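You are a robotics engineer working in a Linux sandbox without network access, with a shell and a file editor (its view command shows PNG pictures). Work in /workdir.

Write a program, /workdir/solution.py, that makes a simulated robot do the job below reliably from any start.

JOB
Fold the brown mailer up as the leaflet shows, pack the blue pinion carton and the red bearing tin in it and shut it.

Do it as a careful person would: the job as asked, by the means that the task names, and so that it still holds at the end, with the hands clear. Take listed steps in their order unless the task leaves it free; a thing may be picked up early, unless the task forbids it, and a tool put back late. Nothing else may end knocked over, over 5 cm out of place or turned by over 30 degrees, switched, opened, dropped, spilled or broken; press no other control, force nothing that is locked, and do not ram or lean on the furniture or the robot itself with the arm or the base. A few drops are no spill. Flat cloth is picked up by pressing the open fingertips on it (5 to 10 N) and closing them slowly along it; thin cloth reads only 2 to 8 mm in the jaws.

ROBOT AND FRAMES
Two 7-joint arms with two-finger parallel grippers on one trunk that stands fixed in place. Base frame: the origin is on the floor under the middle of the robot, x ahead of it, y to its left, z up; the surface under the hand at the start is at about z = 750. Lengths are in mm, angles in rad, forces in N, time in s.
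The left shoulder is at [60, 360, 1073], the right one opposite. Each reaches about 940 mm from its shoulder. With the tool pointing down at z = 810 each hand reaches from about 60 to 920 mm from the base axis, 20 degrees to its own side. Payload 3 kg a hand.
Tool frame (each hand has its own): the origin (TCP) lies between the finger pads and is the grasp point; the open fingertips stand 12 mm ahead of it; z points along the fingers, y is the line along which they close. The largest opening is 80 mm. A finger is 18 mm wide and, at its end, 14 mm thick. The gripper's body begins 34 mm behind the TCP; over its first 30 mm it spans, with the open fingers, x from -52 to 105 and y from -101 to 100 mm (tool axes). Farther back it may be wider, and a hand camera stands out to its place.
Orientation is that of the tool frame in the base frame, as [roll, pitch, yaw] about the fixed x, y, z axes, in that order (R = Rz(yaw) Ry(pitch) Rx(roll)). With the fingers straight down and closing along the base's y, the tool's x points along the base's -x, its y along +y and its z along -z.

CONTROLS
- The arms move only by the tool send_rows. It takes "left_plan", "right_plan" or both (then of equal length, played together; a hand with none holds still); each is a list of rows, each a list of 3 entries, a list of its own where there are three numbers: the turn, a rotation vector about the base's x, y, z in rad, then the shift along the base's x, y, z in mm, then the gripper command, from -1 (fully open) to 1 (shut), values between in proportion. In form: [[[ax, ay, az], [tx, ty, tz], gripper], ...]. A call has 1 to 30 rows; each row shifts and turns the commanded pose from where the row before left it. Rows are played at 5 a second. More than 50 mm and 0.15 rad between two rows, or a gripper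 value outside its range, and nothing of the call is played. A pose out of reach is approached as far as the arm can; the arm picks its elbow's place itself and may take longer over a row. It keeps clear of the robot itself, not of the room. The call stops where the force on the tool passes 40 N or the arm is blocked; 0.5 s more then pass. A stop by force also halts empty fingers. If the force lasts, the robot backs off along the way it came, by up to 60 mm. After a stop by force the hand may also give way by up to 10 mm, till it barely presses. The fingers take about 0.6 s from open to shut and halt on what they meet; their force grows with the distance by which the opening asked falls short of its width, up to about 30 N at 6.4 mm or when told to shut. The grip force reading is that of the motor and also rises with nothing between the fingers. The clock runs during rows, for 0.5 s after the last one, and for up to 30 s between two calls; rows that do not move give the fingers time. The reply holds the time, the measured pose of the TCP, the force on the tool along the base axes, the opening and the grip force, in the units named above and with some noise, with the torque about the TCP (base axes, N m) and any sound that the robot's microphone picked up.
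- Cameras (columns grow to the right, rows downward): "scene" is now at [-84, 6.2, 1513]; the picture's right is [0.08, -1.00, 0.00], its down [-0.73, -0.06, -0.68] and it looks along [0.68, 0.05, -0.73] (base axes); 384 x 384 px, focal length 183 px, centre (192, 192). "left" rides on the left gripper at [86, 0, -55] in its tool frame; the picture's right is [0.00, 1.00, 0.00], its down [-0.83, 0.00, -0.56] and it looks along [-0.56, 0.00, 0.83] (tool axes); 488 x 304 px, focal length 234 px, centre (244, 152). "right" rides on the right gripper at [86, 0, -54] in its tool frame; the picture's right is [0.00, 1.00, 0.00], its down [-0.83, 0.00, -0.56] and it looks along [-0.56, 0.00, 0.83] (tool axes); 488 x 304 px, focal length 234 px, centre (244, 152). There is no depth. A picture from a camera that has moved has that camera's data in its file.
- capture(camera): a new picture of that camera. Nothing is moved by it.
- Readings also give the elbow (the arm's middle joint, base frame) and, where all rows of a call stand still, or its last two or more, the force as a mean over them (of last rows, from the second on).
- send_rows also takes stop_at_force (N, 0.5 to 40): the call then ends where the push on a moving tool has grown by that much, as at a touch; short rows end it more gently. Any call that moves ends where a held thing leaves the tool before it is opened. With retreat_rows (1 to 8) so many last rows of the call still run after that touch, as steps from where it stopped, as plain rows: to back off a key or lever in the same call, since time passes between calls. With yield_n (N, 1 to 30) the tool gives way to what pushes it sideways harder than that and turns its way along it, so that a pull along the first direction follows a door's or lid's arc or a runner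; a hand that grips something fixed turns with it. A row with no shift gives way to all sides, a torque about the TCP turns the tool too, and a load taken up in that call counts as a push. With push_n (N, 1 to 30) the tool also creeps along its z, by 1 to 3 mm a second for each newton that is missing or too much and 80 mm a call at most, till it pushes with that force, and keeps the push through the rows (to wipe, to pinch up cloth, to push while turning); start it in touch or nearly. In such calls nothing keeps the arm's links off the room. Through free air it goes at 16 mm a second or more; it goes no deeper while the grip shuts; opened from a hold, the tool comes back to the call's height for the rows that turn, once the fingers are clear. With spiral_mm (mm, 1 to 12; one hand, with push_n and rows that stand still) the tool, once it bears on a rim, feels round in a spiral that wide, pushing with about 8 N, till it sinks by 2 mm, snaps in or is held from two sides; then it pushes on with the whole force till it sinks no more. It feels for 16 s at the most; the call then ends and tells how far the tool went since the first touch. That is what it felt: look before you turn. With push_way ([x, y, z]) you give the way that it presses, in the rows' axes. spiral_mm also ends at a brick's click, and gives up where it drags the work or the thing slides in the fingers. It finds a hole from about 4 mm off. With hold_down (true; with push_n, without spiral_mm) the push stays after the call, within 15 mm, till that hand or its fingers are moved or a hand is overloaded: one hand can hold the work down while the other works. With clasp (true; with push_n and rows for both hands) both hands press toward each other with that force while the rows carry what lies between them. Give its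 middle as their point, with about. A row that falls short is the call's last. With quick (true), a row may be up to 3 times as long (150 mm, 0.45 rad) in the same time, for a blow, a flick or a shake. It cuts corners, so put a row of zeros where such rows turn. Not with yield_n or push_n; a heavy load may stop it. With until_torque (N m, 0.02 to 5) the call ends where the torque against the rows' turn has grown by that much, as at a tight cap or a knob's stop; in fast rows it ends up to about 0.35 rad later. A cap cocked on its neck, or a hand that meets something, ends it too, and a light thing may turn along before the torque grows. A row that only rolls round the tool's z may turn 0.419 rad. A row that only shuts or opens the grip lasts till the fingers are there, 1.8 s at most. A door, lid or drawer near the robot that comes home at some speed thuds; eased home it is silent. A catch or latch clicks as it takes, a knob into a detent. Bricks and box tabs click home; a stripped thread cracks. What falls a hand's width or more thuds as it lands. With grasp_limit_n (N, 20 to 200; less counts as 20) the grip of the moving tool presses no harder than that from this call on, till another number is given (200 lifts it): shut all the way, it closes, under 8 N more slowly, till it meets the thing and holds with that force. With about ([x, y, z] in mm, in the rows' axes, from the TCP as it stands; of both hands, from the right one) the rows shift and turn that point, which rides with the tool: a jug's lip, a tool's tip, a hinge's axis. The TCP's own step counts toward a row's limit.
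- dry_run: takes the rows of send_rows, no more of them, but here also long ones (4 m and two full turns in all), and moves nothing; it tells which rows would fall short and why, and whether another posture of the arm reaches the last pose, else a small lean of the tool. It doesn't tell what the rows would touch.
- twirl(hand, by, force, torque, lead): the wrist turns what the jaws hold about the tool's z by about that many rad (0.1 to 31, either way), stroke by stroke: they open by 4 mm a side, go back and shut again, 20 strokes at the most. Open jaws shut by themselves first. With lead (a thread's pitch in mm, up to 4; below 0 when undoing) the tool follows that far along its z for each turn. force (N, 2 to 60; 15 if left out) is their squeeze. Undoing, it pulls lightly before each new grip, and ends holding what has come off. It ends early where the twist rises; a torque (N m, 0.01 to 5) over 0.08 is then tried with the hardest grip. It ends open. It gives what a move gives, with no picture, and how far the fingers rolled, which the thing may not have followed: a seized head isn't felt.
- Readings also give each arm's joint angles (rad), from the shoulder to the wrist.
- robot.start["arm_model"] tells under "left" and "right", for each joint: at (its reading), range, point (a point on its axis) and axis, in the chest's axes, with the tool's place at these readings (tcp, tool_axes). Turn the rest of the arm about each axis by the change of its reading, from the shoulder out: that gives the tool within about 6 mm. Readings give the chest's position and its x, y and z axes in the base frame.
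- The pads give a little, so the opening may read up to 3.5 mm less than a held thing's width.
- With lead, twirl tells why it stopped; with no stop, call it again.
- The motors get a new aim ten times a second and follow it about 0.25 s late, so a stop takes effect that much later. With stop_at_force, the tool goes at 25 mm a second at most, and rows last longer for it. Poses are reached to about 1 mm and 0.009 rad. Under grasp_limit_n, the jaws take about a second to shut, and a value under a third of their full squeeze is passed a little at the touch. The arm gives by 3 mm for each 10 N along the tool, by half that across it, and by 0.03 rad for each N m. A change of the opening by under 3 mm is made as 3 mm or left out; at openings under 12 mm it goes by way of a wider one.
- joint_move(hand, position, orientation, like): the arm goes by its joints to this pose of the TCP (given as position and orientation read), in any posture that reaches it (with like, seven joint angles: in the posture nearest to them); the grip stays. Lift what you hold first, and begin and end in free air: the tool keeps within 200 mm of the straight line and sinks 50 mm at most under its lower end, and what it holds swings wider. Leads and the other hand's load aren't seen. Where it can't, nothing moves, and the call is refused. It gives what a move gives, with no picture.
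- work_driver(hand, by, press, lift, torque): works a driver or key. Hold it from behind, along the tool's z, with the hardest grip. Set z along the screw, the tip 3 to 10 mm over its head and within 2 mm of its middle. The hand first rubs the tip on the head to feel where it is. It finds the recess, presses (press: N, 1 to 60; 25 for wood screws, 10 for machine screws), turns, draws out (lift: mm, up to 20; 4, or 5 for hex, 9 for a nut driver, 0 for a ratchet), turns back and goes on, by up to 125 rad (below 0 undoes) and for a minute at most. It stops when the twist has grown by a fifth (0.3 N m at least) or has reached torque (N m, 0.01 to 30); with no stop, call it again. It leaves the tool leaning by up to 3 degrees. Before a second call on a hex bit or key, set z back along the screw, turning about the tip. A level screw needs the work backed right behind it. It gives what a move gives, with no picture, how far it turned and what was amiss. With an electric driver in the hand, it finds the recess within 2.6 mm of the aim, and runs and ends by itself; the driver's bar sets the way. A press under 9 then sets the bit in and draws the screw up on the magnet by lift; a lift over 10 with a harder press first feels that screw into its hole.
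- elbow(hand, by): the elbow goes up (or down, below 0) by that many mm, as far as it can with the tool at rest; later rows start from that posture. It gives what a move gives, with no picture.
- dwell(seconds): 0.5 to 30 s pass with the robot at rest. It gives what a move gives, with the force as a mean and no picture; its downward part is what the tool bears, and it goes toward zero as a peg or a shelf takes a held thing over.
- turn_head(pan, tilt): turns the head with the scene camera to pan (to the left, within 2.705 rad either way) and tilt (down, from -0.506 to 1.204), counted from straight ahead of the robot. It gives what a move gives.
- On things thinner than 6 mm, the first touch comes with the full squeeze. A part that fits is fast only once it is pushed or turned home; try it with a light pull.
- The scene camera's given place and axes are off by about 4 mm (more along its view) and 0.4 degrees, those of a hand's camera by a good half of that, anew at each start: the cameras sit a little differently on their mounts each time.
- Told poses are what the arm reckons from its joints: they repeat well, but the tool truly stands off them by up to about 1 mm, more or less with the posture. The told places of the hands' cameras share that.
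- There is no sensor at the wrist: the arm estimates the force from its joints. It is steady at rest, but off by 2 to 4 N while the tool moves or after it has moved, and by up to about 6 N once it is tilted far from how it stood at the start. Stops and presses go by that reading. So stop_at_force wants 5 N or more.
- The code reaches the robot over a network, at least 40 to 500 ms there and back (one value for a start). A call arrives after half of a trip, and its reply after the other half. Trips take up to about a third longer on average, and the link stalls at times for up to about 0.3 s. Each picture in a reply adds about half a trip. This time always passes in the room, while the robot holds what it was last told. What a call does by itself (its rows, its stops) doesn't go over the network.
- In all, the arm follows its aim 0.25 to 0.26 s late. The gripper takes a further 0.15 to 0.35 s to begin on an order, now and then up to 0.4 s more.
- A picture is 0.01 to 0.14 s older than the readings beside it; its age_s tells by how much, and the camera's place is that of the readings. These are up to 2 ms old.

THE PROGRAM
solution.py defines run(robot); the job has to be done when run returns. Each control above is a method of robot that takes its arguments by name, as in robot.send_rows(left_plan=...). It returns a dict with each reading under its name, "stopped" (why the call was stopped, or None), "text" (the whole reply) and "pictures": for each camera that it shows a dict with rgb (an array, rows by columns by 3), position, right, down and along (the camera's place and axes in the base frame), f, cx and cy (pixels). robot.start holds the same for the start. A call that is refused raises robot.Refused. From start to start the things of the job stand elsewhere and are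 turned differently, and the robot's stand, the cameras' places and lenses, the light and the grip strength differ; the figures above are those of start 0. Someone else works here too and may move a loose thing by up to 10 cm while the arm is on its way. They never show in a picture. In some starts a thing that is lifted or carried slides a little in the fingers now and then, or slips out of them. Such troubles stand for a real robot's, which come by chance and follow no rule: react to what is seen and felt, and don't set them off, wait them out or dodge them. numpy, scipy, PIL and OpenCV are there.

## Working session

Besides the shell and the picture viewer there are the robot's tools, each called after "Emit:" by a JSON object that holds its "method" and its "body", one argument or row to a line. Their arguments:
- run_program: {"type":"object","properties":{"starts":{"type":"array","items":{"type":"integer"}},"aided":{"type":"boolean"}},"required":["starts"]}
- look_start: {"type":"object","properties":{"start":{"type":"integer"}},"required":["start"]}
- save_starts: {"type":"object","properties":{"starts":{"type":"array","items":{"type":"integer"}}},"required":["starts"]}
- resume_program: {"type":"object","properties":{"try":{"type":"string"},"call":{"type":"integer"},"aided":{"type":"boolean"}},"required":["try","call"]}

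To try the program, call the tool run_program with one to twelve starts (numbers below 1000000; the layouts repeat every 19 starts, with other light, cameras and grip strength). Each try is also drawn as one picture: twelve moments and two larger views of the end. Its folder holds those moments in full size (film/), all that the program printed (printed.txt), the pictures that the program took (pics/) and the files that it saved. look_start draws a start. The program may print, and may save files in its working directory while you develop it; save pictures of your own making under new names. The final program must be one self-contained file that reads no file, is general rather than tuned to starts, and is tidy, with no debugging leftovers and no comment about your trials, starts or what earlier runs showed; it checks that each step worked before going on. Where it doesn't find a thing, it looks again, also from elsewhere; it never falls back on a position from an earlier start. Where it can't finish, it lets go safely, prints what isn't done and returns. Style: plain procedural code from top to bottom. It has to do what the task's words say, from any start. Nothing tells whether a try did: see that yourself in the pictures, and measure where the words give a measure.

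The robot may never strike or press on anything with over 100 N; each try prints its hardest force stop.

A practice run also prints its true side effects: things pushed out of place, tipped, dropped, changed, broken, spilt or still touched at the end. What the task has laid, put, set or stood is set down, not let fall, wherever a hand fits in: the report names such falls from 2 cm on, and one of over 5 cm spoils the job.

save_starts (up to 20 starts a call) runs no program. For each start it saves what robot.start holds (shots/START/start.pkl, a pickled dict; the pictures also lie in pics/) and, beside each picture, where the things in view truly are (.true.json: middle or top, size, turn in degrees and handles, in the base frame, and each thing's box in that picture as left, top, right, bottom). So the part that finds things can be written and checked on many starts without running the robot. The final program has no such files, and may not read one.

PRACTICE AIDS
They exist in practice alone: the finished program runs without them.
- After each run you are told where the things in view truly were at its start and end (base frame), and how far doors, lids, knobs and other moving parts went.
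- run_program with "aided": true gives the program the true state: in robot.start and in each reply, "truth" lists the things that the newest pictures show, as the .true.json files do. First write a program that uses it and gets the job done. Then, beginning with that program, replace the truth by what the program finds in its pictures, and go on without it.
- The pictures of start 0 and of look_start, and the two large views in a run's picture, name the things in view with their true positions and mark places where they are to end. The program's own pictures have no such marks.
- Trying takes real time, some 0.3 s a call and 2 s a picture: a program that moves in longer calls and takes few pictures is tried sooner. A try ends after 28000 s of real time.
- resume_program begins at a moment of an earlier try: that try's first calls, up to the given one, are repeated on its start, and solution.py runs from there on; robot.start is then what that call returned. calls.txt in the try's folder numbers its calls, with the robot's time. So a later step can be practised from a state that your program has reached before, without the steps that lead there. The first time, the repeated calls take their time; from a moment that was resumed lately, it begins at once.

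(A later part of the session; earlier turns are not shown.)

```bash
cd /workdir; cat src/a_head.py src/b_move.py
```

```text
"""Fold the brown mailer, pack the pinion carton and the bearing tin in it, and shut it.

Lengths are in mm and angles in degrees. Moves are planned in the mailer's frame: its origin is on
the table under the middle of the floor panel, u points to the lid, v to the left and z up.
A side is 1 (left) or -1 (right) and names both a half of the mailer and the hand that works there.
"""
import re
from types import SimpleNamespace

import cv2
import numpy as np
from scipy.spatial.transform import Rotation

TABLE = 750.0
ELBOW_OUT = 415.0
HAND = {1: "left", -1: "right"}
U, V, Z = np.eye(3)

# What the program knows: readings, commanded poses, camera corrections and the state of the things.
now = SimpleNamespace(robot=None, reading={}, aim={}, trim={}, holding={}, mount={}, grey={},
                      mailer={}, spread={}, loads={}, items={})


class Stuck(Exception):
    """A step could not be finished."""


# ---------------------------------------------------------------- small geometry

def vec(*parts):
    return np.array(parts, float)


def unit(v):
    return v / np.linalg.norm(v, axis=-1, keepdims=True)


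def cos(angle):
    return np.cos(np.radians(angle))


def sin(angle):
    return np.sin(np.radians(angle))


def turn(axis, angle):
    return cv2.Rodrigues(np.radians(angle) * np.asarray(axis, float))[0]


def way(angle, level=U):
    """The direction that rises by angle from a level one."""
    return cos(angle) * level + sin(angle) * Z


def between(a, b, count):
    """Equal steps from a (left out) to b."""
    return np.linspace(a, b, count + 1)[1:]


def axes(z, x):
    """Tool axes with the fingers along z and the camera's side as near to x as can be."""
    z = unit(z)
    x = unit(x - z * (x @ z))
    return np.stack([x, np.cross(z, x), z], axis=1)


def leaning(towards, angle, camera):
    """Fingers down, with the hand leaning by angle towards a level direction."""
    return axes(-way(90 - angle, towards), camera)


UPRIGHT = axes(-Z, -U)


def frame(state):
    return turn(Z, state["yaw"]), vec(state["x"], state["y"], TABLE + state.get("z", 0))


def to_base(p, R=np.eye(3)):
    M, origin = frame(now.mailer)
    return M @ p + origin, M @ R


def to_mailer(p, R=np.eye(3)):
    M, origin = frame(now.mailer)
    return M.T @ (p - origin), M.T @ R


# ---------------------------------------------------------------- shapes of the things

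def slab(outline, height=3.0, parent=None, hinge=(0, 0), out=U, skip=()):
    """A convex flat part with its bounding planes and points along its rims.

    It turns on its parent about the line through hinge, square to out. Rim points within a
    circle of skip (u, v, radius) are left out: notches and tabs there are not modelled.
    """
    corners = cv2.convexHull(np.float32(outline))[:, 0].astype(float)
    corners = np.c_[corners, np.zeros(len(corners))]
    planes, rims = [(*-Z, 0), (*Z, height)], []
    for a, b in zip(corners, np.roll(corners, -1, axis=0)):
        along = unit(b - a)
        normal = np.cross(along, Z)
        planes.append((*normal, normal @ a))
        count = max(1, round(np.linalg.norm(b - a) / 4))
        for p in between(a, b, count) - (b - a) / count / 2:
            if all(np.hypot(p[0] - u, p[1] - v) > radius for u, v, radius in skip):
                rims += [(p, along, normal, -Z), (p + height * Z, along, normal, Z)]
    return SimpleNamespace(corners=np.vstack([corners, corners + height * Z]), planes=np.array(planes),
                           rims=np.array(rims), parent=parent, hinge=vec(*hinge, 1.5), axis=np.cross(out, Z))


def both_halves(half):
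    return half + [(u, -v) for u, v in half]


def mailer_shape():
    """The panels of the flat blank; each panel's angle is its fold against its parent."""
    shape = {
        "floor": slab(both_halves([(-51.5, 83.2), (51.5, 83.2)])),
        "front": slab(both_halves([(-51.5, 80.3), (-112.4, 80.3)]), 3, "floor", (-51.5, 0), -U, [(-112, 0, 15)]),
        "back": slab(both_halves([(51.5, 80.3), (112.5, 80.3)]), 3, "floor", (51.5, 0), U),
        "lid": slab(both_halves([(112.5, 73), (212.1, 73)]), 3, "back", (112.5, 0), U),
        "tuck": slab(both_halves([(212.1, 68)] + [(245.6 + 22 * sin(a), 46 + 22 * cos(a))
                                                  for a in range(0, 91, 18)]), 3, "lid", (212.1, 0), U)}
    ear = [(55, 80), (55, 127.7), (94.8, 127.7), (110, 102), (110, 80)]
    parts = [("front ear", "front", [(-u, v) for u, v in ear]),
             ("back ear", "back", ear),
             ("outer wall", "floor", [(-53.3, 83.2), (53.3, 83.2), (-53.3, 144.2), (53.3, 144.2)]),
             ("wall top", "{} outer wall", [(-49.5, 144.2), (49.5, 144.2), (-49.5, 151.1), (49.5, 151.1)]),
             ("inner wall", "{} wall top", [(-49.5, 151.1), (49.5, 151.1), (-46, 211), (46, 211)]),
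             ("wing", "lid", [(114.3, 72), (117.6, 84), (125.8, 98.5), (139.4, 112.3), (157.5, 124.3), (187.8, 124.3),
                              (207, 72)])]
    for side, hand in HAND.items():
        for name, parent, outline in parts:
            outline = [(u, side * v) for u, v in outline]
            shape[f"{hand} {name}"] = slab(outline, 3, parent.format(hand), outline[0], side * V,
                                           [(0, side * 211, 12)])
    return shape


MAILER = mailer_shape()
# An item's shape is its coloured part, which begins at the height base; swing is how far its turn matters.
CARTON = SimpleNamespace(name="blue pinion carton", colour="blue", width=48, radius=45, base=0, swing=90,
                         shape={"carton": slab(both_halves([(-37.5, 24), (37.5, 24)]), 18)})
TIN = SimpleNamespace(name="red bearing tin", colour="red", width=50, radius=27, base=10, swing=0,
                      shape={"lid": slab([(25 * cos(a), 25 * sin(a)) for a in range(0, 360, 15)], 7)})


def placed(shape, state):
    """Axes and origin in the base frame of each part of a thing."""
    poses = {}
    for name, part in shape.items():
        if part.parent is None:
            poses[name] = frame(state)
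        else:
            R, t = poses[part.parent]
            fold = turn(part.axis, state[name])
            poses[name] = R @ fold, R @ (part.hinge - fold @ part.hinge) + t
    return list(poses.values())


def block(xs, ys, zs):
    return np.array([(x, y, z) for x in xs for y in ys for z in zs], float)


def hand_blocks(gap):
    """Corners of convex blocks that enclose a hand, in tool axes."""
    finger = np.vstack([block((-10, 10), (-1, 16), (13,)), block((-12, 12), (-1, 28), (-24, -36))]) + gap / 2 * V
    return [finger, finger * (1, -1, 1), block((-24, 24), (-104, 104), (-33, -100)),
            block((20, 112), (-17, 17), (-42, -95)), block((-50, 62), (-62, 62), (-100, -270))]


# ---------------------------------------------------------------- moving
# A pose is (TCP, tool axes, opening of the fingers).

def call(name, **arguments):
    reply = getattr(now.robot, name)(**arguments)
    now.reading.update(reply)
    return reply


def measured(side):
    """TCP and tool axes as the robot reads them, in the base frame."""
    angles = now.reading[HAND[side] + "_orientation"]
    return vec(*now.reading[HAND[side] + "_position"]), Rotation.from_euler("xyz", angles).as_matrix()


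def aimed(side):
    """The pose that a hand was last told to take, in the mailer's frame."""
    p, R, gap = now.aim[side]
    return (*to_mailer(p + now.trim[side], R), gap)


def force(side):
    return frame(now.mailer)[0].T @ now.reading[HAND[side] + "_force"]


def opening(side):
    return now.reading[HAND[side] + "_finger_gap"]


def put(part, point, R, gap):
    """The pose that has a part of the hand (in tool axes) at a point."""
    return point - R @ vec(*part), R, gap


def shifted(pose, shift):
    return pose[0] + shift, pose[1], pose[2]


def opened(pose, gap):
    return pose[0], pose[1], gap


def backed(pose, distance):
    return shifted(pose, -distance * pose[1][:, 2])


def rows_between(start, end, step, twist):
    spin = Rotation.from_matrix(end[1] @ start[1].T).as_rotvec(degrees=True)
    count = int(max(np.linalg.norm(end[0] - start[0]) / step, np.linalg.norm(spin) / twist)) + 1
    return [(start[0] + share * (end[0] - start[0]), turn(spin, share) @ start[1], end[2])
            for share in between(0, 1, count)]


def take_up(side):
    """After a stop both hands aim at where they are; let the other one press again if it was holding."""
    now.aim = {each: (*measured(each), now.aim[each][2]) for each in HAND}
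    for _ in range(4 if -side in now.holding else 0):
        if not send(-side, rows_between(now.aim[-side], now.holding[-side], 2, 8)[:30])["stopped"]:
            break
        now.aim = {each: (*measured(each), now.aim[each][2]) for each in HAND}


def send(side, rows):
    plan = [[Rotation.from_matrix(R @ R0.T).as_rotvec().tolist(), (p - p0).tolist(), float(max(-1, 1 - gap / 40))]
            for (p0, R0, _), (p, R, gap) in zip([now.aim[side]] + rows, rows)]
    reply = call("send_rows", **{HAND[side] + "_plan": plan})
    now.aim[side] = rows[-1]
    return reply


def spare_elbow(rows):
    """Keep the left elbow off the wall beside the table: draw it in, and give the rows that it can safely follow."""
    if now.reading["left_elbow"][1] > ELBOW_OUT - 15:
        call("elbow", hand="left", by=25)
    start = joints = joints_now(1)
    for count, (p, R, _) in enumerate(rows):
        joints = solve_arm(1, joints, p, R)
        if joints is None or arm(1, joints)[2][3, 1] > ELBOW_OUT or np.abs(joints - start)[:3].max() > 0.6:
            return rows[:max(1, count)]
    return rows


def play(side, path, retries):
    """Send a path in the base frame, and go on with it after a stop, so many times. Gives the replies' text."""
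    text, stops = "", 0
    while path:
        rows = spare_elbow(path[:30]) if side > 0 else path[:30]
        reply = send(side, rows)
        text += reply["text"]
        if reply["stopped"]:
            take_up(side)
            stops += 1
            if stops > retries:
                break
            row = re.search(r"row (\d+)", reply["stopped"])
            path = path[max(0, int(row[1]) - 2) if row else 0:]
            path = rows_between(now.aim[side], path[0], 8, 8) + path[1:]
            continue
        if "out of reach" in reply["text"]:
            now.aim[side] = (*measured(side), now.aim[side][2])
            if np.linalg.norm(measured(side)[0] - rows[-1][0]) > 15:
                break
        path = path[len(rows):]
    if path and retries > 1 and np.linalg.norm(measured(side)[0] - path[-1][0]) > 15:
        raise Stuck(f"the {HAND[side]} hand cannot get to where it has to work")
    return text


def move(side, poses, step=40, twist=8, rest=0, retries=3):
    """Go through poses in straight lines, at most step mm and twist degrees a row, then rest some rows."""
    path = [now.aim[side]]
    for p, R, gap in poses:
        p, R = to_base(p, R)
        path += rows_between(path[-1], (p - now.trim[side], R, gap), step, twist)
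    return play(side, path[1:] + path[-1:] * rest, retries)


def grip(side, *gaps):
    """Open or shut the fingers by stages where the hand is."""
    return move(side, [opened(aimed(side), gap) for gap in gaps], rest=4)


def lift(side, height):
    move(side, [shifted(aimed(side), height * Z)])


def trim(side):
    """Note how far the free hand rests from its aim; later moves make up for that."""
    now.trim[side] = measured(side)[0] - now.aim[side][0]


def arm(side, joints):
    """The arm at these joint angles: TCP, tool axes, and a point and the direction of each joint's axis."""
    model = now.robot.start["arm_model"][HAND[side]]
    R, t, points, directions = np.eye(3), vec(*now.robot.start["chest position"]), [], []
    for point, axis, angle in zip(np.array(model["point"]), unit(np.array(model["axis"])), joints - model["at"]):
        points.append(R @ point + t)
        directions.append(R @ axis)
        spin = turn(axis, np.degrees(angle))
        R, t = R @ spin, t + R @ (point - spin @ point)
    return R @ model["tcp"] + t, R @ np.array(model["tool_axes"]).T, np.array(points), np.array(directions)


def joints_now(side):
    return vec(*now.reading[HAND[side] + "_joint angles"])


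def joint_range(side):
    return np.array(now.robot.start["arm_model"][HAND[side]]["range"]).T


def solve_arm(side, joints, p, R):
    """Joint angles near these that reach a pose, or None."""
    for _ in range(20):
        tcp, tool, points, directions = arm(side, joints)
        miss = np.r_[(p - tcp) / 300, cv2.Rodrigues(R @ tool.T)[0][:, 0]]
        if np.abs(miss).max() < 3e-3:
            return joints
        J = np.vstack([np.cross(directions, tcp - points).T / 300, directions.T])
        step = J.T @ np.linalg.solve(J @ J.T + 1e-4 * np.eye(6), miss)
        joints = np.clip(joints + step / max(1, np.abs(step).max() / 0.4), *joint_range(side))
    return None


def arm_balls(side, joints):
    """Balls (x, y, z, radius) that enclose the forearm, the wrist and the back of the hand."""
    tcp, tool, points, directions = arm(side, joints)
    wrist, back = points[4], directions[4] * np.sign((points[3] - points[4]) @ directions[4])
    return np.array([(*(wrist + 43 * directions[5] + k * back), 85) for k in (0, 60, 120)]
                    + [(*(wrist + 260 * back), 60), (*points[3], 65), (*wrist, 80)]
                    + [(*(tcp - k * tool[:, 2]), 45) for k in (135, 175, 215)])


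def strain(side, joints, other):
    """How bad a posture is: near its limits, near the other arm or over its side, or with the elbow far out."""
    low, high = joint_range(side)
    own = arm_balls(side, joints)
    room = (np.linalg.norm(own[:, None, :3] - other[:, :3], axis=2) - own[:, 3:] - other[:, 3]).min()
    elbow, wrist, width = side * own[4, 1], side * own[5, 1], (side * own[:, 1] + own[:, 3]).max()
    return (60 * (np.maximum(0, 0.35 - np.minimum(joints - low, high - joints)) ** 2).sum()
            + max(0, 90 - room) ** 2 / 300 + max(0, width - (ELBOW_OUT + 35 if side > 0 else 585)) ** 2 / 80
            - wrist / 40 - elbow / 300)


def postures(side, path):
    """Joint angles for the start of a path in the base frame, the best first, given how the arm will follow it."""
    other, before = arm_balls(-side, joints_now(-side)), joints_now(side)
    line = between(measured(side)[0], path[0][0], 4)
    seeds = [vec(0.7 - twist, 0.6, twist, 2.4, *wrist, roll) for twist in (-0.5, 0, 0.5, 1, 1.5)
             for wrist in ((0, 0.7), (1.6, 0.4), (-1.6, 0.4), (-0.5, -0.3)) for roll in (-2.6, -0.8, 1)]
    choices = {}
    for seed in [before] + seeds:
        first = joints = solve_arm(side, seed, *path[0][:2])
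        if first is None or any(np.abs(first - known).max() < 0.25 for known in choices):
            continue
        detour = np.linalg.norm([arm(side, passed)[0] for passed in between(before, first, 4)] - line, axis=1).max()
        worst = max(strain(side, first, other), strain(side, (first + before) / 2, other))
        effort = 0.5 * np.abs(first - before).max() + (detour / 60) ** 4
        for p, R, _ in path[1:]:
            last, joints = joints, solve_arm(side, joints, p, R)
            if joints is None:
                worst += 100
                break
            worst, effort = max(worst, strain(side, joints, other)), effort + 0.5 * ((joints - last) ** 2).sum()
        choices[tuple(first.tolist())] = worst + effort
    return np.array(sorted(choices, key=choices.get))


def room_for_hand(poses, gap):
    """The least room between the mailer and a hand in these poses of the base frame."""
    card = []
    for part, (R, t) in zip(MAILER.values(), placed(MAILER, now.mailer)):
        rim = part.rims[::2, 0]
        card.append(np.vstack([rim, (rim + rim.mean(axis=0)) / 2]) @ R.T + t)
    low, high = (np.array([end(corners, axis=0) for corners in hand_blocks(gap)])[:, None] for end in (np.min, np.max))
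    points = np.vstack([(np.vstack(card) - p) @ R for p, R in poses])
    return np.linalg.norm(points - np.clip(points, low, high), axis=2).min()


def swing(side, goal, p, R):
    """Take the arm by its joints to a posture, passing over the mailer if need be. False if there is no such way."""
    here, turned = measured(side)
    for level in TABLE + vec(0, 150, 190, 230, 270, 310, 350):
        rises = max(0, level - here[2]), max(0, level - p[2])
        first = solve_arm(side, joints_now(side), here + rises[0] * Z, turned)
        like = solve_arm(side, goal, p + rises[1] * Z, R)
        if first is not None and like is not None:
            if room_for_hand([arm(side, joints)[:2] for joints in between(first, like, 12)[:-1]], opening(side)) > 22:
                break
    else:
        return False
    if rises[0]:
        lift(side, rises[0])
    gate = p + rises[1] * Z
    try:
        reply = call("joint_move", hand=HAND[side], position=gate.tolist(), like=like.tolist(),
                     orientation=Rotation.from_matrix(R).as_euler("xyz").tolist())
    except now.robot.Refused:
        return False
    now.trim[side] = np.zeros(3)
    now.aim[side] = gate, R, now.aim[side][2]
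    if reply["stopped"]:
        take_up(side)
    return not reply["stopped"]


def travel(side, pose, *ahead):
    """Go through free air to a pose, in a posture that suits the poses ahead."""
    p, R = to_base(*pose[:2])
    path = [(p, R, 0)]
    for later in ahead:
        path += rows_between(path[-1], (*to_base(*later[:2]), 0), 60, 15)
    for _ in range(2):
        if any(swing(side, goal, p, R) for goal in postures(side, path)[:4]):
            break
        move(side, [shifted(aimed(side), vec(30, 30 * side, 60))])
    else:
        raise Stuck(f"the {HAND[side]} arm finds no way to where it has to work")
    if now.aim[side][2] != pose[2] or now.aim[side][0][2] > p[2]:
        move(side, [opened(aimed(side), pose[2]), pose])


def park(side, ahead=470, aside=290):
    """Take a hand up and to its own side of the robot, its camera on the work."""
    travel(side, (*to_mailer(vec(ahead, aside * side, TABLE + 270), leaning(side * V, 0, side * V)), 80))


def wait(seconds):
    call("dwell", seconds=seconds)
```

Emit:
{"method": "run_program", "body": {
  "starts": [1029,1030,1031,1032,1033,1034,1035,1036,1037,1038]
}}

```text
start 1029: the program ran to its end; ended at 841 s after 487 calls; force stops 0; side effects: none; picture: runs/060_start1029/film.png
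truly, at the start (base frame, mm): brown mailer middle [437.0, 77.0, 751.0], turned -95.0 degrees; blue pinion carton middle [540.0, 242.0, 759.0], turned 0.0 degrees; brown mailer inside top [440.0, 77.0, 753.0], turned -95.0 degrees; red bearing tin middle [576.0, -269.0, 758.0], turned -84.0 degrees; brown mailer left wall top middle [450.0, 224.0, 751.0], turned to -0.0 degrees (shut 90.0, open 0.0); brown mailer left outer wall middle [447.0, 191.0, 751.0], turned to -0.0 degrees (shut 90.0, open 0.0); brown mailer left back ear middle [526.0, 172.0, 751.0], turned to 0.0 degrees (shut 90.0, open 0.0); brown mailer left inner wall middle [453.0, 257.0, 751.0], turned to -0.0 degrees (shut 90.0, open 0.0); brown mailer left lid wing middle [607.0, 157.0, 751.0], turned to 0.0 degrees (shut 90.0, open 0.0); yellow club t-shirt middle [511.0, 412.0, 802.0], its own corners (two of the hem, then the upper outer ends) [[631.0, 433.0, 805.0], [628.0, 368.0, 800.0], [541.0, 341.0, 801.0], [545.0, 484.0, 803.0]], the middle of its top edge [636.0, 412.0, 799.0], 27% lying open; brown mailer left front ear middle [365.0, 186.0, 751.0], turned to -0.0 degrees (shut 90.0, open 0.0); brown mailer back wall middle [518.0, 70.0, 751.0], turned to -0.0 degrees (shut 90.0, open 0.0); folded yellow club t-shirt middle [531.0, 419.0, 781.0], turned -89.0 degrees; brown mailer lid middle [598.0, 63.0, 751.0], turned to -0.0 degrees (shut 90.0, open 0.0); folded yellow club t-shirt middle [529.0, 411.0, 760.0], turned -91.0 degrees; brown mailer front wall middle [355.0, 84.0, 751.0], turned to 0.0 degrees (shut 90.0, open 0.0)
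truly, at the end (base frame, mm): brown mailer right wall top middle [469.0, -135.0, 812.0], turned to 91.7 degrees (shut 90.0, open 0.0); brown mailer left wall top middle [466.0, 26.0, 812.0], turned to 91.7 degrees (shut 90.0, open 0.0); brown mailer right outer wall middle [469.0, -138.0, 782.0], turned to 89.5 degrees (shut 90.0, open 0.0); brown mailer right lid wing middle [470.0, -125.0, 788.0], turned to 92.4 degrees (shut 90.0, open 0.0); brown mailer left outer wall middle [466.0, 29.0, 782.0], turned to 89.5 degrees (shut 90.0, open 0.0); brown mailer left lid wing middle [467.0, 17.0, 788.0], turned to 91.8 degrees (shut 90.0, open 0.0); brown mailer right inner wall middle [469.0, -131.0, 783.0], turned to 87.7 degrees (shut 90.0, open 0.0); brown mailer left inner wall middle [466.0, 22.0, 783.0], turned to 87.6 degrees (shut 90.0, open 0.0); brown mailer lid middle [468.0, -54.0, 810.0], turned to 91.3 degrees (shut 90.0, open 0.0); brown mailer back wall middle [518.0, -53.0, 782.0], turned to 91.1 degrees (shut 90.0, open 0.0); brown mailer front wall middle [416.0, -56.0, 782.0], turned to 89.2 degrees (shut 90.0, open 0.0); instruction sheet middle [385.0, -450.0, 750.0], its own corners [[273.0, -387.0, 750.0], [288.0, -535.0, 750.0], [497.0, -513.0, 750.0], [482.0, -366.0, 750.0]], 100% lying open; yellow club t-shirt middle [511.0, 412.0, 802.0], its own corners (two of the hem, then the upper outer ends) [[631.0, 433.0, 805.0], [628.0, 368.0, 800.0], [541.0, 341.0, 801.0], [545.0, 484.0, 803.0]], the middle of its top edge [636.0, 412.0, 799.0], 27% lying open; folded yellow club t-shirt middle [529.0, 411.0, 760.0], turned -91.0 degrees; mailer leaflet middle [847.0, 124.0, 883.0], turned -74.0 degrees; parts scale middle [665.0, -550.0, 759.0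], turned -90.0 degrees
truly, parts that move: brown mailer left wall top turns from 90 (shut) to 0 (open) degrees: -0 at the start, -0 to 94.1 on the way, 91.7 at the end; brown mailer left outer wall turns from 90 (shut) to 0 (open) degrees: -0 at the start, -0 to 90.5 on the way, 89.5 at the end; brown mailer left back ear turns from 90 (shut) to 0 (open) degrees: 0 at the start, 0 to 157.7 on the way, 89.4 at the end; brown mailer left inner wall turns from 90 (shut) to 0 (open) degrees: -0 at the start, -0 to 154.2 on the way, 87.6 at the end; brown mailer left lid wing turns from 90 (shut) to 0 (open) degrees: 0 at the start, -1.1 to 161.6 on the way, 91.8 at the end; brown mailer left front ear turns from 90 (shut) to 0 (open) degrees: -0 at the start, -0 to 151.6 on the way, 89.4 at the end; brown mailer back wall turns from 90 (shut) to 0 (open) degrees: -0 at the start, -0 to 131.8 on the way, 91.1 at the end; brown mailer lid turns from 90 (shut) to 0 (open) degrees: -0 at the start, -83.1 to 91.3 on the way, 91.3 at the end
The mailer is folded, packed and shut.

start 1030: the program ran to its end; ended at 1022 s after 479 calls; force stops 3, the hardest at 40 N; side effects: none; picture: runs/060_start1030/film.png
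truly, at the start (base frame, mm): brown mailer middle [456.0, 66.0, 751.0], turned -81.0 degrees; blue pinion carton middle [540.0, 242.0, 759.0], turned 0.0 degrees; brown mailer inside top [460.0, 67.0, 753.0], turned -81.0 degrees; red bearing tin middle [564.0, -249.0, 758.0], turned -122.0 degrees; brown mailer right inner wall middle [483.0, -113.0, 751.0], turned to -0.0 degrees (shut 90.0, open 0.0); brown mailer right wall top middle [478.0, -80.0, 751.0], turned to -0.0 degrees (shut 90.0, open 0.0); brown mailer right outer wall middle [473.0, -46.0, 751.0], turned to -0.0 degrees (shut 90.0, open 0.0); brown mailer right back ear middle [551.0, -23.0, 751.0], turned to 0.0 degrees (shut 90.0, open 0.0); brown mailer right front ear middle [392.0, -47.0, 751.0], turned to -0.0 degrees (shut 90.0, open 0.0); brown mailer right lid wing middle [631.0, -3.0, 751.0], turned to 0.0 degrees (shut 90.0, open 0.0); yellow club t-shirt middle [511.0, 412.0, 802.0], its own corners (two of the hem, then the upper outer ends) [[631.0, 433.0, 805.0], [628.0, 368.0, 800.0], [541.0, 342.0, 801.0], [545.0, 484.0, 803.0]], the middle of its top edge [636.0, 412.0, 799.0], 27% lying open; brown mailer left lid wing middle [603.0, 184.0, 751.0], turned to 0.0 degrees (shut 90.0, open 0.0); brown mailer back wall middle [538.0, 79.0, 751.0], turned to -0.0 degrees (shut 90.0, open 0.0); brown mailer front wall middle [376.0, 54.0, 751.0], turned to 0.0 degrees (shut 90.0, open 0.0); folded yellow club t-shirt middle [531.0, 419.0, 781.0], turned -89.0 degrees; brown mailer left back ear middle [521.0, 180.0, 751.0], turned to 0.0 degrees (shut 90.0, open 0.0)
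truly, at the end (base frame, mm): brown mailer left wall top middle [466.0, 34.0, 812.0], turned to 90.8 degrees (shut 90.0, open 0.0); brown mailer right wall top middle [472.0, -126.0, 812.0], turned to 91.7 degrees (shut 90.0, open 0.0); brown mailer left outer wall middle [466.0, 38.0, 782.0], turned to 89.5 degrees (shut 90.0, open 0.0); brown mailer left lid wing middle [468.0, 25.0, 788.0], turned to 93.8 degrees (shut 90.0, open 0.0); brown mailer right outer wall middle [472.0, -129.0, 782.0], turned to 89.5 degrees (shut 90.0, open 0.0); brown mailer right lid wing middle [473.0, -116.0, 788.0], turned to 93.3 degrees (shut 90.0, open 0.0); brown mailer left inner wall middle [466.0, 31.0, 783.0], turned to 88.6 degrees (shut 90.0, open 0.0); brown mailer right inner wall middle [472.0, -122.0, 783.0], turned to 87.6 degrees (shut 90.0, open 0.0); brown mailer lid middle [469.0, -46.0, 810.0], turned to 91.5 degrees (shut 90.0, open 0.0); brown mailer back wall middle [520.0, -44.0, 782.0], turned to 91.0 degrees (shut 90.0, open 0.0); brown mailer front wall middle [417.0, -48.0, 782.0], turned to 89.4 degrees (shut 90.0, open 0.0); instruction sheet middle [385.0, -450.0, 750.0], its own corners [[273.0, -387.0, 750.0], [288.0, -535.0, 750.0], [497.0, -513.0, 750.0], [482.0, -365.0, 750.0]], 100% lying open; yellow club t-shirt middle [511.0, 412.0, 802.0], its own corners (two of the hem, then the upper outer ends) [[631.0, 433.0, 805.0], [628.0, 368.0, 800.0], [541.0, 342.0, 801.0], [545.0, 484.0, 803.0]], the middle of its top edge [636.0, 412.0, 799.0], 27% lying open; folded yellow club t-shirt middle [529.0, 411.0, 760.0], turned -91.0 degrees; mailer leaflet middle [877.0, 100.0, 883.0], turned -90.0 degrees; parts scale middle [665.0, -550.0, 759.0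], turned -90.0 degrees
truly, parts that move: brown mailer right inner wall turns from 90 (shut) to 0 (open) degrees: -0 at the start, -0 to 154.4 on the way, 87.6 at the end; brown mailer right wall top turns from 90 (shut) to 0 (open) degrees: -0 at the start, -0 to 94.2 on the way, 91.7 at the end; brown mailer right outer wall turns from 90 (shut) to 0 (open) degrees: -0 at the start, -0 to 90.5 on the way, 89.5 at the end; brown mailer right back ear turns from 90 (shut) to 0 (open) degrees: 0 at the start, 0 to 155.3 on the way, 89.4 at the end; brown mailer right front ear turns from 90 (shut) to 0 (open) degrees: -0 at the start, -0 to 152.8 on the way, 89.4 at the end; brown mailer right lid wing turns from 90 (shut) to 0 (open) degrees: 0 at the start, -11.2 to 161.6 on the way, 93.3 at the end; brown mailer left lid wing turns from 90 (shut) to 0 (open) degrees: 0 at the start, -1.5 to 162.4 on the way, 93.8 at the end; brown mailer back wall turns from 90 (shut) to 0 (open) degrees: -0 at the start, -0 to 131 on the way, 91 at the end
The mailer is folded, packed and shut.

start 1031: the program ran to its end; ended at 837 s after 475 calls; force stops 0; side effects: none; picture: runs/060_start1031/film.png
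truly, at the start (base frame, mm): brown mailer middle [434.0, -8.0, 751.0], turned -94.0 degrees; blue pinion carton middle [538.0, 269.0, 759.0], turned 21.0 degrees; brown mailer inside top [438.0, -8.0, 753.0], turned -94.0 degrees; red bearing tin middle [535.0, -203.0, 758.0], turned -56.0 degrees; brown mailer left inner wall middle [447.0, 172.0, 751.0], turned to -0.0 degrees (shut 90.0, open 0.0); brown mailer left wall top middle [444.0, 140.0, 751.0], turned to -0.0 degrees (shut 90.0, open 0.0); brown mailer left outer wall middle [442.0, 106.0, 751.0], turned to -0.0 degrees (shut 90.0, open 0.0); brown mailer left back ear middle [521.0, 89.0, 751.0], turned to 0.0 degrees (shut 90.0, open 0.0); yellow club t-shirt middle [511.0, 462.0, 802.0], its own corners (two of the hem, then the upper outer ends) [[631.0, 483.0, 805.0], [628.0, 418.0, 800.0], [541.0, 391.0, 801.0], [545.0, 534.0, 803.0]], the middle of its top edge [636.0, 462.0, 799.0], 27% lying open; brown mailer left front ear middle [361.0, 100.0, 751.0], turned to -0.0 degrees (shut 90.0, open 0.0); brown mailer right inner wall middle [421.0, -188.0, 751.0], turned to -0.0 degrees (shut 90.0, open 0.0); brown mailer right wall top middle [423.0, -155.0, 751.0], turned to -0.0 degrees (shut 90.0, open 0.0); brown mailer right back ear middle [507.0, -116.0, 751.0], turned to 0.0 degrees (shut 90.0, open 0.0); folded yellow club t-shirt middle [531.0, 469.0, 781.0], turned -89.0 degrees; brown mailer right outer wall middle [426.0, -122.0, 751.0], turned to -0.0 degrees (shut 90.0, open 0.0); brown mailer left lid wing middle [603.0, 75.0, 751.0], turned to 0.0 degrees (shut 90.0, open 0.0)
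truly, at the end (base frame, mm): brown mailer right wall top middle [469.0, -75.0, 812.0], turned to 92.2 degrees (shut 90.0, open 0.0); brown mailer left wall top middle [463.0, 85.0, 812.0], turned to 91.6 degrees (shut 90.0, open 0.0); brown mailer right outer wall middle [469.0, -79.0, 782.0], turned to 89.6 degrees (shut 90.0, open 0.0); brown mailer right lid wing middle [470.0, -66.0, 788.0], turned to 91.8 degrees (shut 90.0, open 0.0); brown mailer left lid wing middle [464.0, 77.0, 788.0], turned to 89.0 degrees (shut 90.0, open 0.0); brown mailer left outer wall middle [462.0, 88.0, 782.0], turned to 89.6 degrees (shut 90.0, open 0.0); brown mailer right inner wall middle [469.0, -71.0, 783.0], turned to 87.1 degrees (shut 90.0, open 0.0); brown mailer left inner wall middle [463.0, 81.0, 783.0], turned to 87.7 degrees (shut 90.0, open 0.0); brown mailer lid middle [466.0, 5.0, 810.0], turned to 91.5 degrees (shut 90.0, open 0.0); brown mailer back wall middle [517.0, 7.0, 782.0], turned to 91.1 degrees (shut 90.0, open 0.0); brown mailer front wall middle [414.0, 3.0, 782.0], turned to 89.3 degrees (shut 90.0, open 0.0); yellow club t-shirt middle [511.0, 462.0, 802.0], its own corners (two of the hem, then the upper outer ends) [[631.0, 483.0, 805.0], [628.0, 418.0, 800.0], [541.0, 391.0, 801.0], [545.0, 534.0, 803.0]], the middle of its top edge [636.0, 462.0, 799.0], 27% lying open; instruction sheet middle [385.0, -400.0, 750.0], its own corners [[273.0, -337.0, 750.0], [288.0, -485.0, 750.0], [497.0, -463.0, 750.0], [482.0, -316.0, 750.0]], 100% lying open; folded yellow club t-shirt middle [529.0, 461.0, 760.0], turned -91.0 degrees; parts scale middle [665.0, -500.0, 759.0], turned -90.0 degrees; mailer leaflet middle [911.0, 123.0, 883.0], turned -86.0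 degrees
truly, parts that move: brown mailer left inner wall turns from 90 (shut) to 0 (open) degrees: -0 at the start, -0 to 154.2 on the way, 87.7 at the end; brown mailer left wall top turns from 90 (shut) to 0 (open) degrees: -0 at the start, -0 to 94.1 on the way, 91.6 at the end; brown mailer left outer wall turns from 90 (shut) to 0 (open) degrees: -0 at the start, -0 to 90.5 on the way, 89.6 at the end; brown mailer left back ear turns from 90 (shut) to 0 (open) degrees: 0 at the start, 0 to 157.7 on the way, 89.5 at the end; brown mailer left front ear turns from 90 (shut) to 0 (open) degrees: -0 at the start, -0 to 148.9 on the way, 89.4 at the end; brown mailer right inner wall turns from 90 (shut) to 0 (open) degrees: -0 at the start, -0 to 154.2 on the way, 87.1 at the end; brown mailer right wall top turns from 90 (shut) to 0 (open) degrees: -0 at the start, -0 to 94.1 on the way, 92.2 at the end; brown mailer right back ear turns from 90 (shut) to 0 (open) degrees: 0 at the start, -0.1 to 156.1 on the way, 89.5 at the end
The mailer is folded, packed and shut.

start 1032: the program ran to its end; ended at 926 s after 495 calls; force stops 0; side effects: none; picture: runs/060_start1032/film.png
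truly, at the start (base frame, mm): brown mailer middle [526.0, -29.0, 751.0], turned -108.0 degrees; blue pinion carton middle [649.0, 218.0, 759.0], turned -16.0 degrees; brown mailer inside top [530.0, -30.0, 753.0], turned -108.0 degrees; red bearing tin middle [718.0, -246.0, 758.0], turned -92.0 degrees; yellow club t-shirt middle [661.0, 412.0, 802.0], its own corners (two of the hem, then the upper outer ends) [[781.0, 433.0, 805.0], [778.0, 368.0, 800.0], [691.0, 341.0, 801.0], [695.0, 484.0, 803.0]], the middle of its top edge [786.0, 412.0, 799.0], 27% lying open; brown mailer left inner wall middle [581.0, 143.0, 751.0], turned to -0.0 degrees (shut 90.0, open 0.0); brown mailer left wall top middle [571.0, 112.0, 751.0], turned to -0.0 degrees (shut 90.0, open 0.0); brown mailer right inner wall middle [471.0, -201.0, 751.0], turned to -0.0 degrees (shut 90.0, open 0.0); folded yellow club t-shirt middle [681.0, 419.0, 781.0], turned -89.0 degrees; brown mailer left outer wall middle [561.0, 80.0, 751.0], turned to -0.0 degrees (shut 90.0, open 0.0); brown mailer right wall top middle [481.0, -170.0, 751.0], turned to -0.0 degrees (shut 90.0, open 0.0); folded yellow club t-shirt middle [679.0, 411.0, 760.0], turned -91.0 degrees; brown mailer left front ear middle [480.0, 93.0, 751.0], turned to -0.0 degrees (shut 90.0, open 0.0); brown mailer left back ear middle [634.0, 44.0, 751.0], turned to 0.0 degrees (shut 90.0, open 0.0); brown mailer right outer wall middle [492.0, -138.0, 751.0], turned to -0.0 degrees (shut 90.0, open 0.0); brown mailer right back ear middle [572.0, -151.0, 751.0], turned to 0.0 degrees (shut 90.0, open 0.0)
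truly, at the end (base frame, mm): brown mailer right wall top middle [511.0, -129.0, 812.0], turned to 92.2 degrees (shut 90.0, open 0.0); brown mailer left wall top middle [503.0, 31.0, 812.0], turned to 91.8 degrees (shut 90.0, open 0.0); brown mailer right outer wall middle [511.0, -132.0, 782.0], turned to 89.6 degrees (shut 90.0, open 0.0); brown mailer right lid wing middle [512.0, -119.0, 788.0], turned to 93.6 degrees (shut 90.0, open 0.0); brown mailer left outer wall middle [502.0, 35.0, 782.0], turned to 89.6 degrees (shut 90.0, open 0.0); brown mailer left lid wing middle [504.0, 23.0, 788.0], turned to 90.6 degrees (shut 90.0, open 0.0); brown mailer right inner wall middle [511.0, -125.0, 783.0], turned to 87.1 degrees (shut 90.0, open 0.0); brown mailer left inner wall middle [503.0, 28.0, 783.0], turned to 87.6 degrees (shut 90.0, open 0.0); brown mailer lid middle [507.0, -49.0, 810.0], turned to 91.5 degrees (shut 90.0, open 0.0); brown mailer back wall middle [558.0, -46.0, 782.0], turned to 91.1 degrees (shut 90.0, open 0.0); brown mailer front wall middle [455.0, -52.0, 782.0], turned to 89.2 degrees (shut 90.0, open 0.0); instruction sheet middle [535.0, -450.0, 750.0], its own corners [[423.0, -388.0, 750.0], [438.0, -535.0, 750.0], [647.0, -513.0, 750.0], [632.0, -366.0, 750.0]], 100% lying open; yellow club t-shirt middle [661.0, 412.0, 802.0], its own corners (two of the hem, then the upper outer ends) [[781.0, 433.0, 805.0], [778.0, 368.0, 800.0], [691.0, 341.0, 801.0], [695.0, 484.0, 803.0]], the middle of its top edge [786.0, 412.0, 799.0], 27% lying open; folded yellow club t-shirt middle [679.0, 411.0, 760.0], turned -91.0 degrees
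truly, parts that move: brown mailer left inner wall turns from 90 (shut) to 0 (open) degrees: -0 at the start, -0 to 154.2 on the way, 87.6 at the end; brown mailer left wall top turns from 90 (shut) to 0 (open) degrees: -0 at the start, -0 to 94 on the way, 91.8 at the end; brown mailer right inner wall turns from 90 (shut) to 0 (open) degrees: -0 at the start, -0 to 154.3 on the way, 87.1 at the end; brown mailer left outer wall turns from 90 (shut) to 0 (open) degrees: -0 at the start, -0 to 90.5 on the way, 89.6 at the end; brown mailer right wall top turns from 90 (shut) to 0 (open) degrees: -0 at the start, -0.1 to 94.2 on the way, 92.2 at the end; brown mailer left front ear turns from 90 (shut) to 0 (open) degrees: -0 at the start, -0 to 148.6 on the way, 89.4 at the end; brown mailer left back ear turns from 90 (shut) to 0 (open) degrees: 0 at the start, 0 to 158.6 on the way, 89.5 at the end; brown mailer right outer wall turns from 90 (shut) to 0 (open) degrees: -0 at the start, -0 to 90.5 on the way, 89.6 at the end
The mailer is folded, packed and shut.

start 1033: the program ran to its end; ended at 1008 s after 471 calls; force stops 2, the hardest at 40 N; side effects: none; picture: runs/060_start1033/film.png
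truly, at the start (base frame, mm): brown mailer middle [375.0, 25.0, 751.0], turned -73.0 degrees; blue pinion carton middle [540.0, 234.0, 759.0], turned -2.0 degrees; brown mailer inside top [378.0, 26.0, 753.0], turned -73.0 degrees; red bearing tin middle [524.0, -238.0, 758.0], turned -92.0 degrees; yellow club t-shirt middle [511.0, 412.0, 802.0], its own corners (two of the hem, then the upper outer ends) [[631.0, 433.0, 805.0], [628.0, 368.0, 800.0], [541.0, 341.0, 801.0], [545.0, 484.0, 803.0]], the middle of its top edge [636.0, 412.0, 799.0], 27% lying open; folded yellow club t-shirt middle [529.0, 411.0, 760.0], turned -91.0 degrees; brown mailer right inner wall middle [426.0, -148.0, 751.0], turned to -0.0 degrees (shut 90.0, open 0.0); brown mailer left lid wing middle [503.0, 162.0, 751.0], turned to 0.0 degrees (shut 90.0, open 0.0); brown mailer right back ear middle [481.0, -50.0, 751.0], turned to 0.0 degrees (shut 90.0, open 0.0); brown mailer right outer wall middle [407.0, -84.0, 751.0], turned to -0.0 degrees (shut 90.0, open 0.0); brown mailer right lid wing middle [557.0, -19.0, 751.0], turned to 0.0 degrees (shut 90.0, open 0.0); brown mailer left back ear middle [422.0, 146.0, 751.0], turned to 0.0 degrees (shut 90.0, open 0.0); brown mailer tuck flap middle [604.0, 94.0, 751.0], turned to -0.0 degrees (shut 90.0, open 0.0); brown mailer lid middle [530.0, 72.0, 751.0], turned to -0.0 degrees (shut 90.0, open 0.0); brown mailer left inner wall middle [323.0, 198.0, 751.0], turned to -0.0 degrees (shut 90.0, open 0.0); brown mailer right front ear middle [327.0, -96.0, 751.0], turned to -0.0 degrees (shut 90.0, open 0.0)
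truly, at the end (base frame, mm): brown mailer right wall top middle [469.0, -94.0, 812.0], turned to 92.0 degrees (shut 90.0, open 0.0); brown mailer left wall top middle [467.0, 66.0, 812.0], turned to 91.6 degrees (shut 90.0, open 0.0); brown mailer right outer wall middle [469.0, -97.0, 782.0], turned to 89.6 degrees (shut 90.0, open 0.0); brown mailer left lid wing middle [468.0, 58.0, 788.0], turned to 89.0 degrees (shut 90.0, open 0.0); brown mailer right lid wing middle [470.0, -84.0, 788.0], turned to 93.7 degrees (shut 90.0, open 0.0); brown mailer left outer wall middle [467.0, 70.0, 782.0], turned to 89.5 degrees (shut 90.0, open 0.0); brown mailer right inner wall middle [469.0, -90.0, 783.0], turned to 87.3 degrees (shut 90.0, open 0.0); brown mailer left inner wall middle [467.0, 62.0, 783.0], turned to 87.8 degrees (shut 90.0, open 0.0); brown mailer lid middle [468.0, -14.0, 810.0], turned to 91.5 degrees (shut 90.0, open 0.0); brown mailer back wall middle [519.0, -13.0, 782.0], turned to 91.1 degrees (shut 90.0, open 0.0); brown mailer front wall middle [416.0, -15.0, 782.0], turned to 89.3 degrees (shut 90.0, open 0.0); yellow club t-shirt middle [511.0, 412.0, 802.0], its own corners (two of the hem, then the upper outer ends) [[631.0, 433.0, 805.0], [628.0, 368.0, 800.0], [541.0, 341.0, 801.0], [545.0, 484.0, 803.0]], the middle of its top edge [636.0, 412.0, 799.0], 27% lying open; folded yellow club t-shirt middle [529.0, 411.0, 760.0], turned -91.0 degrees; instruction sheet middle [385.0, -450.0, 750.0], its own corners [[273.0, -387.0, 750.0], [288.0, -535.0, 750.0], [497.0, -513.0, 750.0], [482.0, -366.0, 750.0]], 100% lying open; mailer leaflet middle [896.0, 122.0, 883.0], turned -101.0 degrees
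truly, parts that move: brown mailer right inner wall turns from 90 (shut) to 0 (open) degrees: -0 at the start, -0 to 154.4 on the way, 87.3 at the end; brown mailer left lid wing turns from 90 (shut) to 0 (open) degrees: 0 at the start, -1.3 to 154.1 on the way, 89 at the end; brown mailer right back ear turns from 90 (shut) to 0 (open) degrees: 0 at the start, 0 to 155.6 on the way, 89.5 at the end; brown mailer right outer wall turns from 90 (shut) to 0 (open) degrees: -0 at the start, -0 to 90.5 on the way, 89.6 at the end; brown mailer right lid wing turns from 90 (shut) to 0 (open) degrees: 0 at the start, -6.6 to 162.5 on the way, 93.7 at the end; brown mailer left back ear turns from 90 (shut) to 0 (open) degrees: 0 at the start, 0 to 156.9 on the way, 89.5 at the end; brown mailer tuck flap turns from 90 (shut) to 0 (open) degrees: -0 at the start, -6.3 to 111.6 on the way, 88.1 at the end; brown mailer lid turns from 90 (shut) to 0 (open) degrees: -0 at the start, -83.4 to 91.5 on the way, 91.5 at the end
The mailer is folded, packed and shut.

start 1034: the program ran to its end; ended at 892 s after 468 calls; force stops 1, the hardest at 40 N; side effects: none; picture: runs/060_start1034/film.png
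truly, at the start (base frame, mm): brown mailer middle [544.0, 1.0, 751.0], turned -70.0 degrees; blue pinion carton middle [703.0, 262.0, 759.0], turned 29.0 degrees; brown mailer inside top [548.0, 2.0, 753.0], turned -70.0 degrees; red bearing tin middle [700.0, -222.0, 758.0], turned -89.0 degrees; brown mailer right inner wall middle [605.0, -170.0, 751.0], turned to -0.0 degrees (shut 90.0, open 0.0); brown mailer right wall top middle [594.0, -139.0, 751.0], turned to -0.0 degrees (shut 90.0, open 0.0); brown mailer right outer wall middle [583.0, -107.0, 751.0], turned to -0.0 degrees (shut 90.0, open 0.0); brown mailer right back ear middle [655.0, -69.0, 751.0], turned to 0.0 degrees (shut 90.0, open 0.0); brown mailer right front ear middle [503.0, -123.0, 751.0], turned to -0.0 degrees (shut 90.0, open 0.0); brown mailer right lid wing middle [729.0, -34.0, 751.0], turned to 0.0 degrees (shut 90.0, open 0.0); instruction sheet middle [535.0, -400.0, 750.0], its own corners [[423.0, -338.0, 750.0], [438.0, -485.0, 750.0], [647.0, -463.0, 750.0], [632.0, -316.0, 750.0]], 100% lying open; brown mailer back wall middle [622.0, 28.0, 751.0], turned to -0.0 degrees (shut 90.0, open 0.0); brown mailer front wall middle [467.0, -27.0, 751.0], turned to 0.0 degrees (shut 90.0, open 0.0); brown mailer left inner wall middle [483.0, 171.0, 751.0], turned to -0.0 degrees (shut 90.0, open 0.0); brown mailer left wall top middle [494.0, 140.0, 751.0], turned to -0.0 degrees (shut 90.0, open 0.0); yellow club t-shirt middle [661.0, 462.0, 802.0], its own corners (two of the hem, then the upper outer ends) [[781.0, 483.0, 805.0], [778.0, 418.0, 800.0], [691.0, 391.0, 801.0], [695.0, 534.0, 803.0]], the middle of its top edge [786.0, 462.0, 799.0], 27% lying open
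truly, at the end (base frame, mm): brown mailer left wall top middle [503.0, 60.0, 812.0], turned to 91.9 degrees (shut 90.0, open 0.0); brown mailer right wall top middle [508.0, -100.0, 812.0], turned to 92.0 degrees (shut 90.0, open 0.0); brown mailer left outer wall middle [503.0, 64.0, 782.0], turned to 89.6 degrees (shut 90.0, open 0.0); brown mailer left lid wing middle [505.0, 52.0, 788.0], turned to 91.2 degrees (shut 90.0, open 0.0); brown mailer right outer wall middle [508.0, -103.0, 782.0], turned to 89.6 degrees (shut 90.0, open 0.0); brown mailer right lid wing middle [509.0, -90.0, 788.0], turned to 93.5 degrees (shut 90.0, open 0.0); brown mailer left inner wall middle [503.0, 57.0, 783.0], turned to 87.4 degrees (shut 90.0, open 0.0); brown mailer right inner wall middle [507.0, -96.0, 783.0], turned to 87.3 degrees (shut 90.0, open 0.0); brown mailer lid middle [506.0, -20.0, 810.0], turned to 91.4 degrees (shut 90.0, open 0.0); brown mailer back wall middle [556.0, -18.0, 782.0], turned to 91.2 degrees (shut 90.0, open 0.0); brown mailer front wall middle [453.0, -21.0, 782.0], turned to 89.2 degrees (shut 90.0, open 0.0); instruction sheet middle [535.0, -400.0, 750.0], its own corners [[423.0, -338.0, 750.0], [438.0, -485.0, 750.0], [647.0, -463.0, 750.0], [632.0, -316.0, 750.0]], 100% lying open; yellow club t-shirt middle [661.0, 462.0, 802.0], its own corners (two of the hem, then the upper outer ends) [[781.0, 483.0, 805.0], [778.0, 418.0, 800.0], [691.0, 391.0, 801.0], [695.0, 534.0, 803.0]], the middle of its top edge [786.0, 462.0, 799.0], 27% lying open; folded yellow club t-shirt middle [679.0, 461.0, 760.0], turned -91.0 degrees
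truly, parts that move: brown mailer right inner wall turns from 90 (shut) to 0 (open) degrees: -0 at the start, -0 to 154.4 on the way, 87.3 at the end; brown mailer right wall top turns from 90 (shut) to 0 (open) degrees: -0 at the start, -0 to 94.2 on the way, 92 at the end; brown mailer right outer wall turns from 90 (shut) to 0 (open) degrees: -0 at the start, -0.2 to 90.5 on the way, 89.6 at the end; brown mailer right back ear turns from 90 (shut) to 0 (open) degrees: 0 at the start, 0 to 156.3 on the way, 89.5 at the end; brown mailer right front ear turns from 90 (shut) to 0 (open) degrees: -0 at the start, -0 to 152.1 on the way, 89.4 at the end; brown mailer right lid wing turns from 90 (shut) to 0 (open) degrees: 0 at the start, -6.7 to 163.3 on the way, 93.5 at the end; brown mailer back wall turns from 90 (shut) to 0 (open) degrees: -0 at the start, -0 to 131.2 on the way, 91.2 at the end; brown mailer front wall turns from 90 (shut) to 0 (open) degrees: 0 at the start, 0 to 129.5 on the way, 89.2 at the end
The mailer is folded, packed and shut.

start 1035: the program ran to its end; ended at 902 s after 520 calls; force stops 0; side effects: none; picture: runs/060_start1035/film.png
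truly, at the start (base frame, mm): brown mailer middle [551.0, 0.0, 751.0], turned -120.0 degrees; blue pinion carton middle [690.0, 213.0, 759.0], turned -29.0 degrees; brown mailer inside top [555.0, -2.0, 753.0], turned -120.0 degrees; red bearing tin middle [662.0, -241.0, 758.0], turned -94.0 degrees; yellow club t-shirt middle [611.0, 412.0, 802.0], its own corners (two of the hem, then the upper outer ends) [[731.0, 433.0, 805.0], [728.0, 368.0, 800.0], [641.0, 341.0, 801.0], [645.0, 484.0, 803.0]], the middle of its top edge [736.0, 412.0, 799.0], 27% lying open; brown mailer left front ear middle [532.0, 129.0, 751.0], turned to -0.0 degrees (shut 90.0, open 0.0); brown mailer left inner wall middle [640.0, 157.0, 751.0], turned to -0.0 degrees (shut 90.0, open 0.0); brown mailer left wall top middle [624.0, 128.0, 751.0], turned to -0.0 degrees (shut 90.0, open 0.0); brown mailer left outer wall middle [607.0, 99.0, 751.0], turned to -0.0 degrees (shut 90.0, open 0.0); folded yellow club t-shirt middle [631.0, 419.0, 781.0], turned -89.0 degrees; folded yellow club t-shirt middle [629.0, 411.0, 760.0], turned -91.0 degrees; brown mailer front wall middle [480.0, 40.0, 751.0], turned to 0.0 degrees (shut 90.0, open 0.0); brown mailer left back ear middle [672.0, 49.0, 751.0], turned to 0.0 degrees (shut 90.0, open 0.0); brown mailer right inner wall middle [462.0, -158.0, 751.0], turned to -0.0 degrees (shut 90.0, open 0.0); brown mailer right wall top middle [478.0, -129.0, 751.0], turned to -0.0 degrees (shut 90.0, open 0.0); brown mailer right back ear middle [571.0, -129.0, 751.0], turned to 0.0 degrees (shut 90.0, open 0.0)
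truly, at the end (base frame, mm): brown mailer left wall top middle [503.0, 32.0, 812.0], turned to 91.8 degrees (shut 90.0, open 0.0); brown mailer right wall top middle [508.0, -128.0, 812.0], turned to 92.0 degrees (shut 90.0, open 0.0); brown mailer left lid wing middle [505.0, 24.0, 788.0], turned to 89.8 degrees (shut 90.0, open 0.0); brown mailer left outer wall middle [503.0, 35.0, 782.0], turned to 89.6 degrees (shut 90.0, open 0.0); brown mailer right outer wall middle [508.0, -132.0, 782.0], turned to 89.6 degrees (shut 90.0, open 0.0); brown mailer right lid wing middle [509.0, -119.0, 788.0], turned to 93.0 degrees (shut 90.0, open 0.0); brown mailer left inner wall middle [504.0, 28.0, 783.0], turned to 87.6 degrees (shut 90.0, open 0.0); brown mailer right inner wall middle [508.0, -124.0, 783.0], turned to 87.4 degrees (shut 90.0, open 0.0); brown mailer lid middle [506.0, -48.0, 810.0], turned to 91.4 degrees (shut 90.0, open 0.0); brown mailer back wall middle [557.0, -47.0, 782.0], turned to 91.2 degrees (shut 90.0, open 0.0); brown mailer front wall middle [454.0, -50.0, 782.0], turned to 89.2 degrees (shut 90.0, open 0.0); instruction sheet middle [485.0, -450.0, 750.0], its own corners [[373.0, -387.0, 750.0], [388.0, -535.0, 750.0], [597.0, -513.0, 750.0], [582.0, -366.0, 750.0]], 100% lying open; yellow club t-shirt middle [611.0, 412.0, 802.0], its own corners (two of the hem, then the upper outer ends) [[731.0, 433.0, 805.0], [728.0, 368.0, 800.0], [641.0, 341.0, 801.0], [645.0, 484.0, 803.0]], the middle of its top edge [736.0, 412.0, 799.0], 27% lying open; folded yellow club t-shirt middle [629.0, 411.0, 760.0], turned -91.0 degrees; mailer leaflet middle [957.0, 98.0, 883.0], turned -95.0 degrees
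truly, parts that move: brown mailer left front ear turns from 90 (shut) to 0 (open) degrees: -0 at the start, -0 to 151.1 on the way, 89.4 at the end; brown mailer left inner wall turns from 90 (shut) to 0 (open) degrees: -0 at the start, -0 to 154.3 on the way, 87.6 at the end; brown mailer left wall top turns from 90 (shut) to 0 (open) degrees: -0 at the start, -1.5 to 94 on the way, 91.8 at the end; brown mailer left outer wall turns from 90 (shut) to 0 (open) degrees: -0 at the start, -0 to 90.5 on the way, 89.6 at the end; brown mailer front wall turns from 90 (shut) to 0 (open) degrees: 0 at the start, 0 to 130 on the way, 89.2 at the end; brown mailer left back ear turns from 90 (shut) to 0 (open) degrees: 0 at the start, 0 to 158.7 on the way, 89.5 at the end; brown mailer right inner wall turns from 90 (shut) to 0 (open) degrees: -0 at the start, -0.1 to 154.3 on the way, 87.4 at the end; brown mailer right wall top turns from 90 (shut) to 0 (open) degrees: -0 at the start, -0.1 to 94.2 on the way, 92 at the end
The mailer is folded, packed and shut.

start 1036: the program ran to its end; ended at 923 s after 473 calls; force stops 1, the hardest at 40 N; side effects: none; picture: runs/060_start1036/film.png
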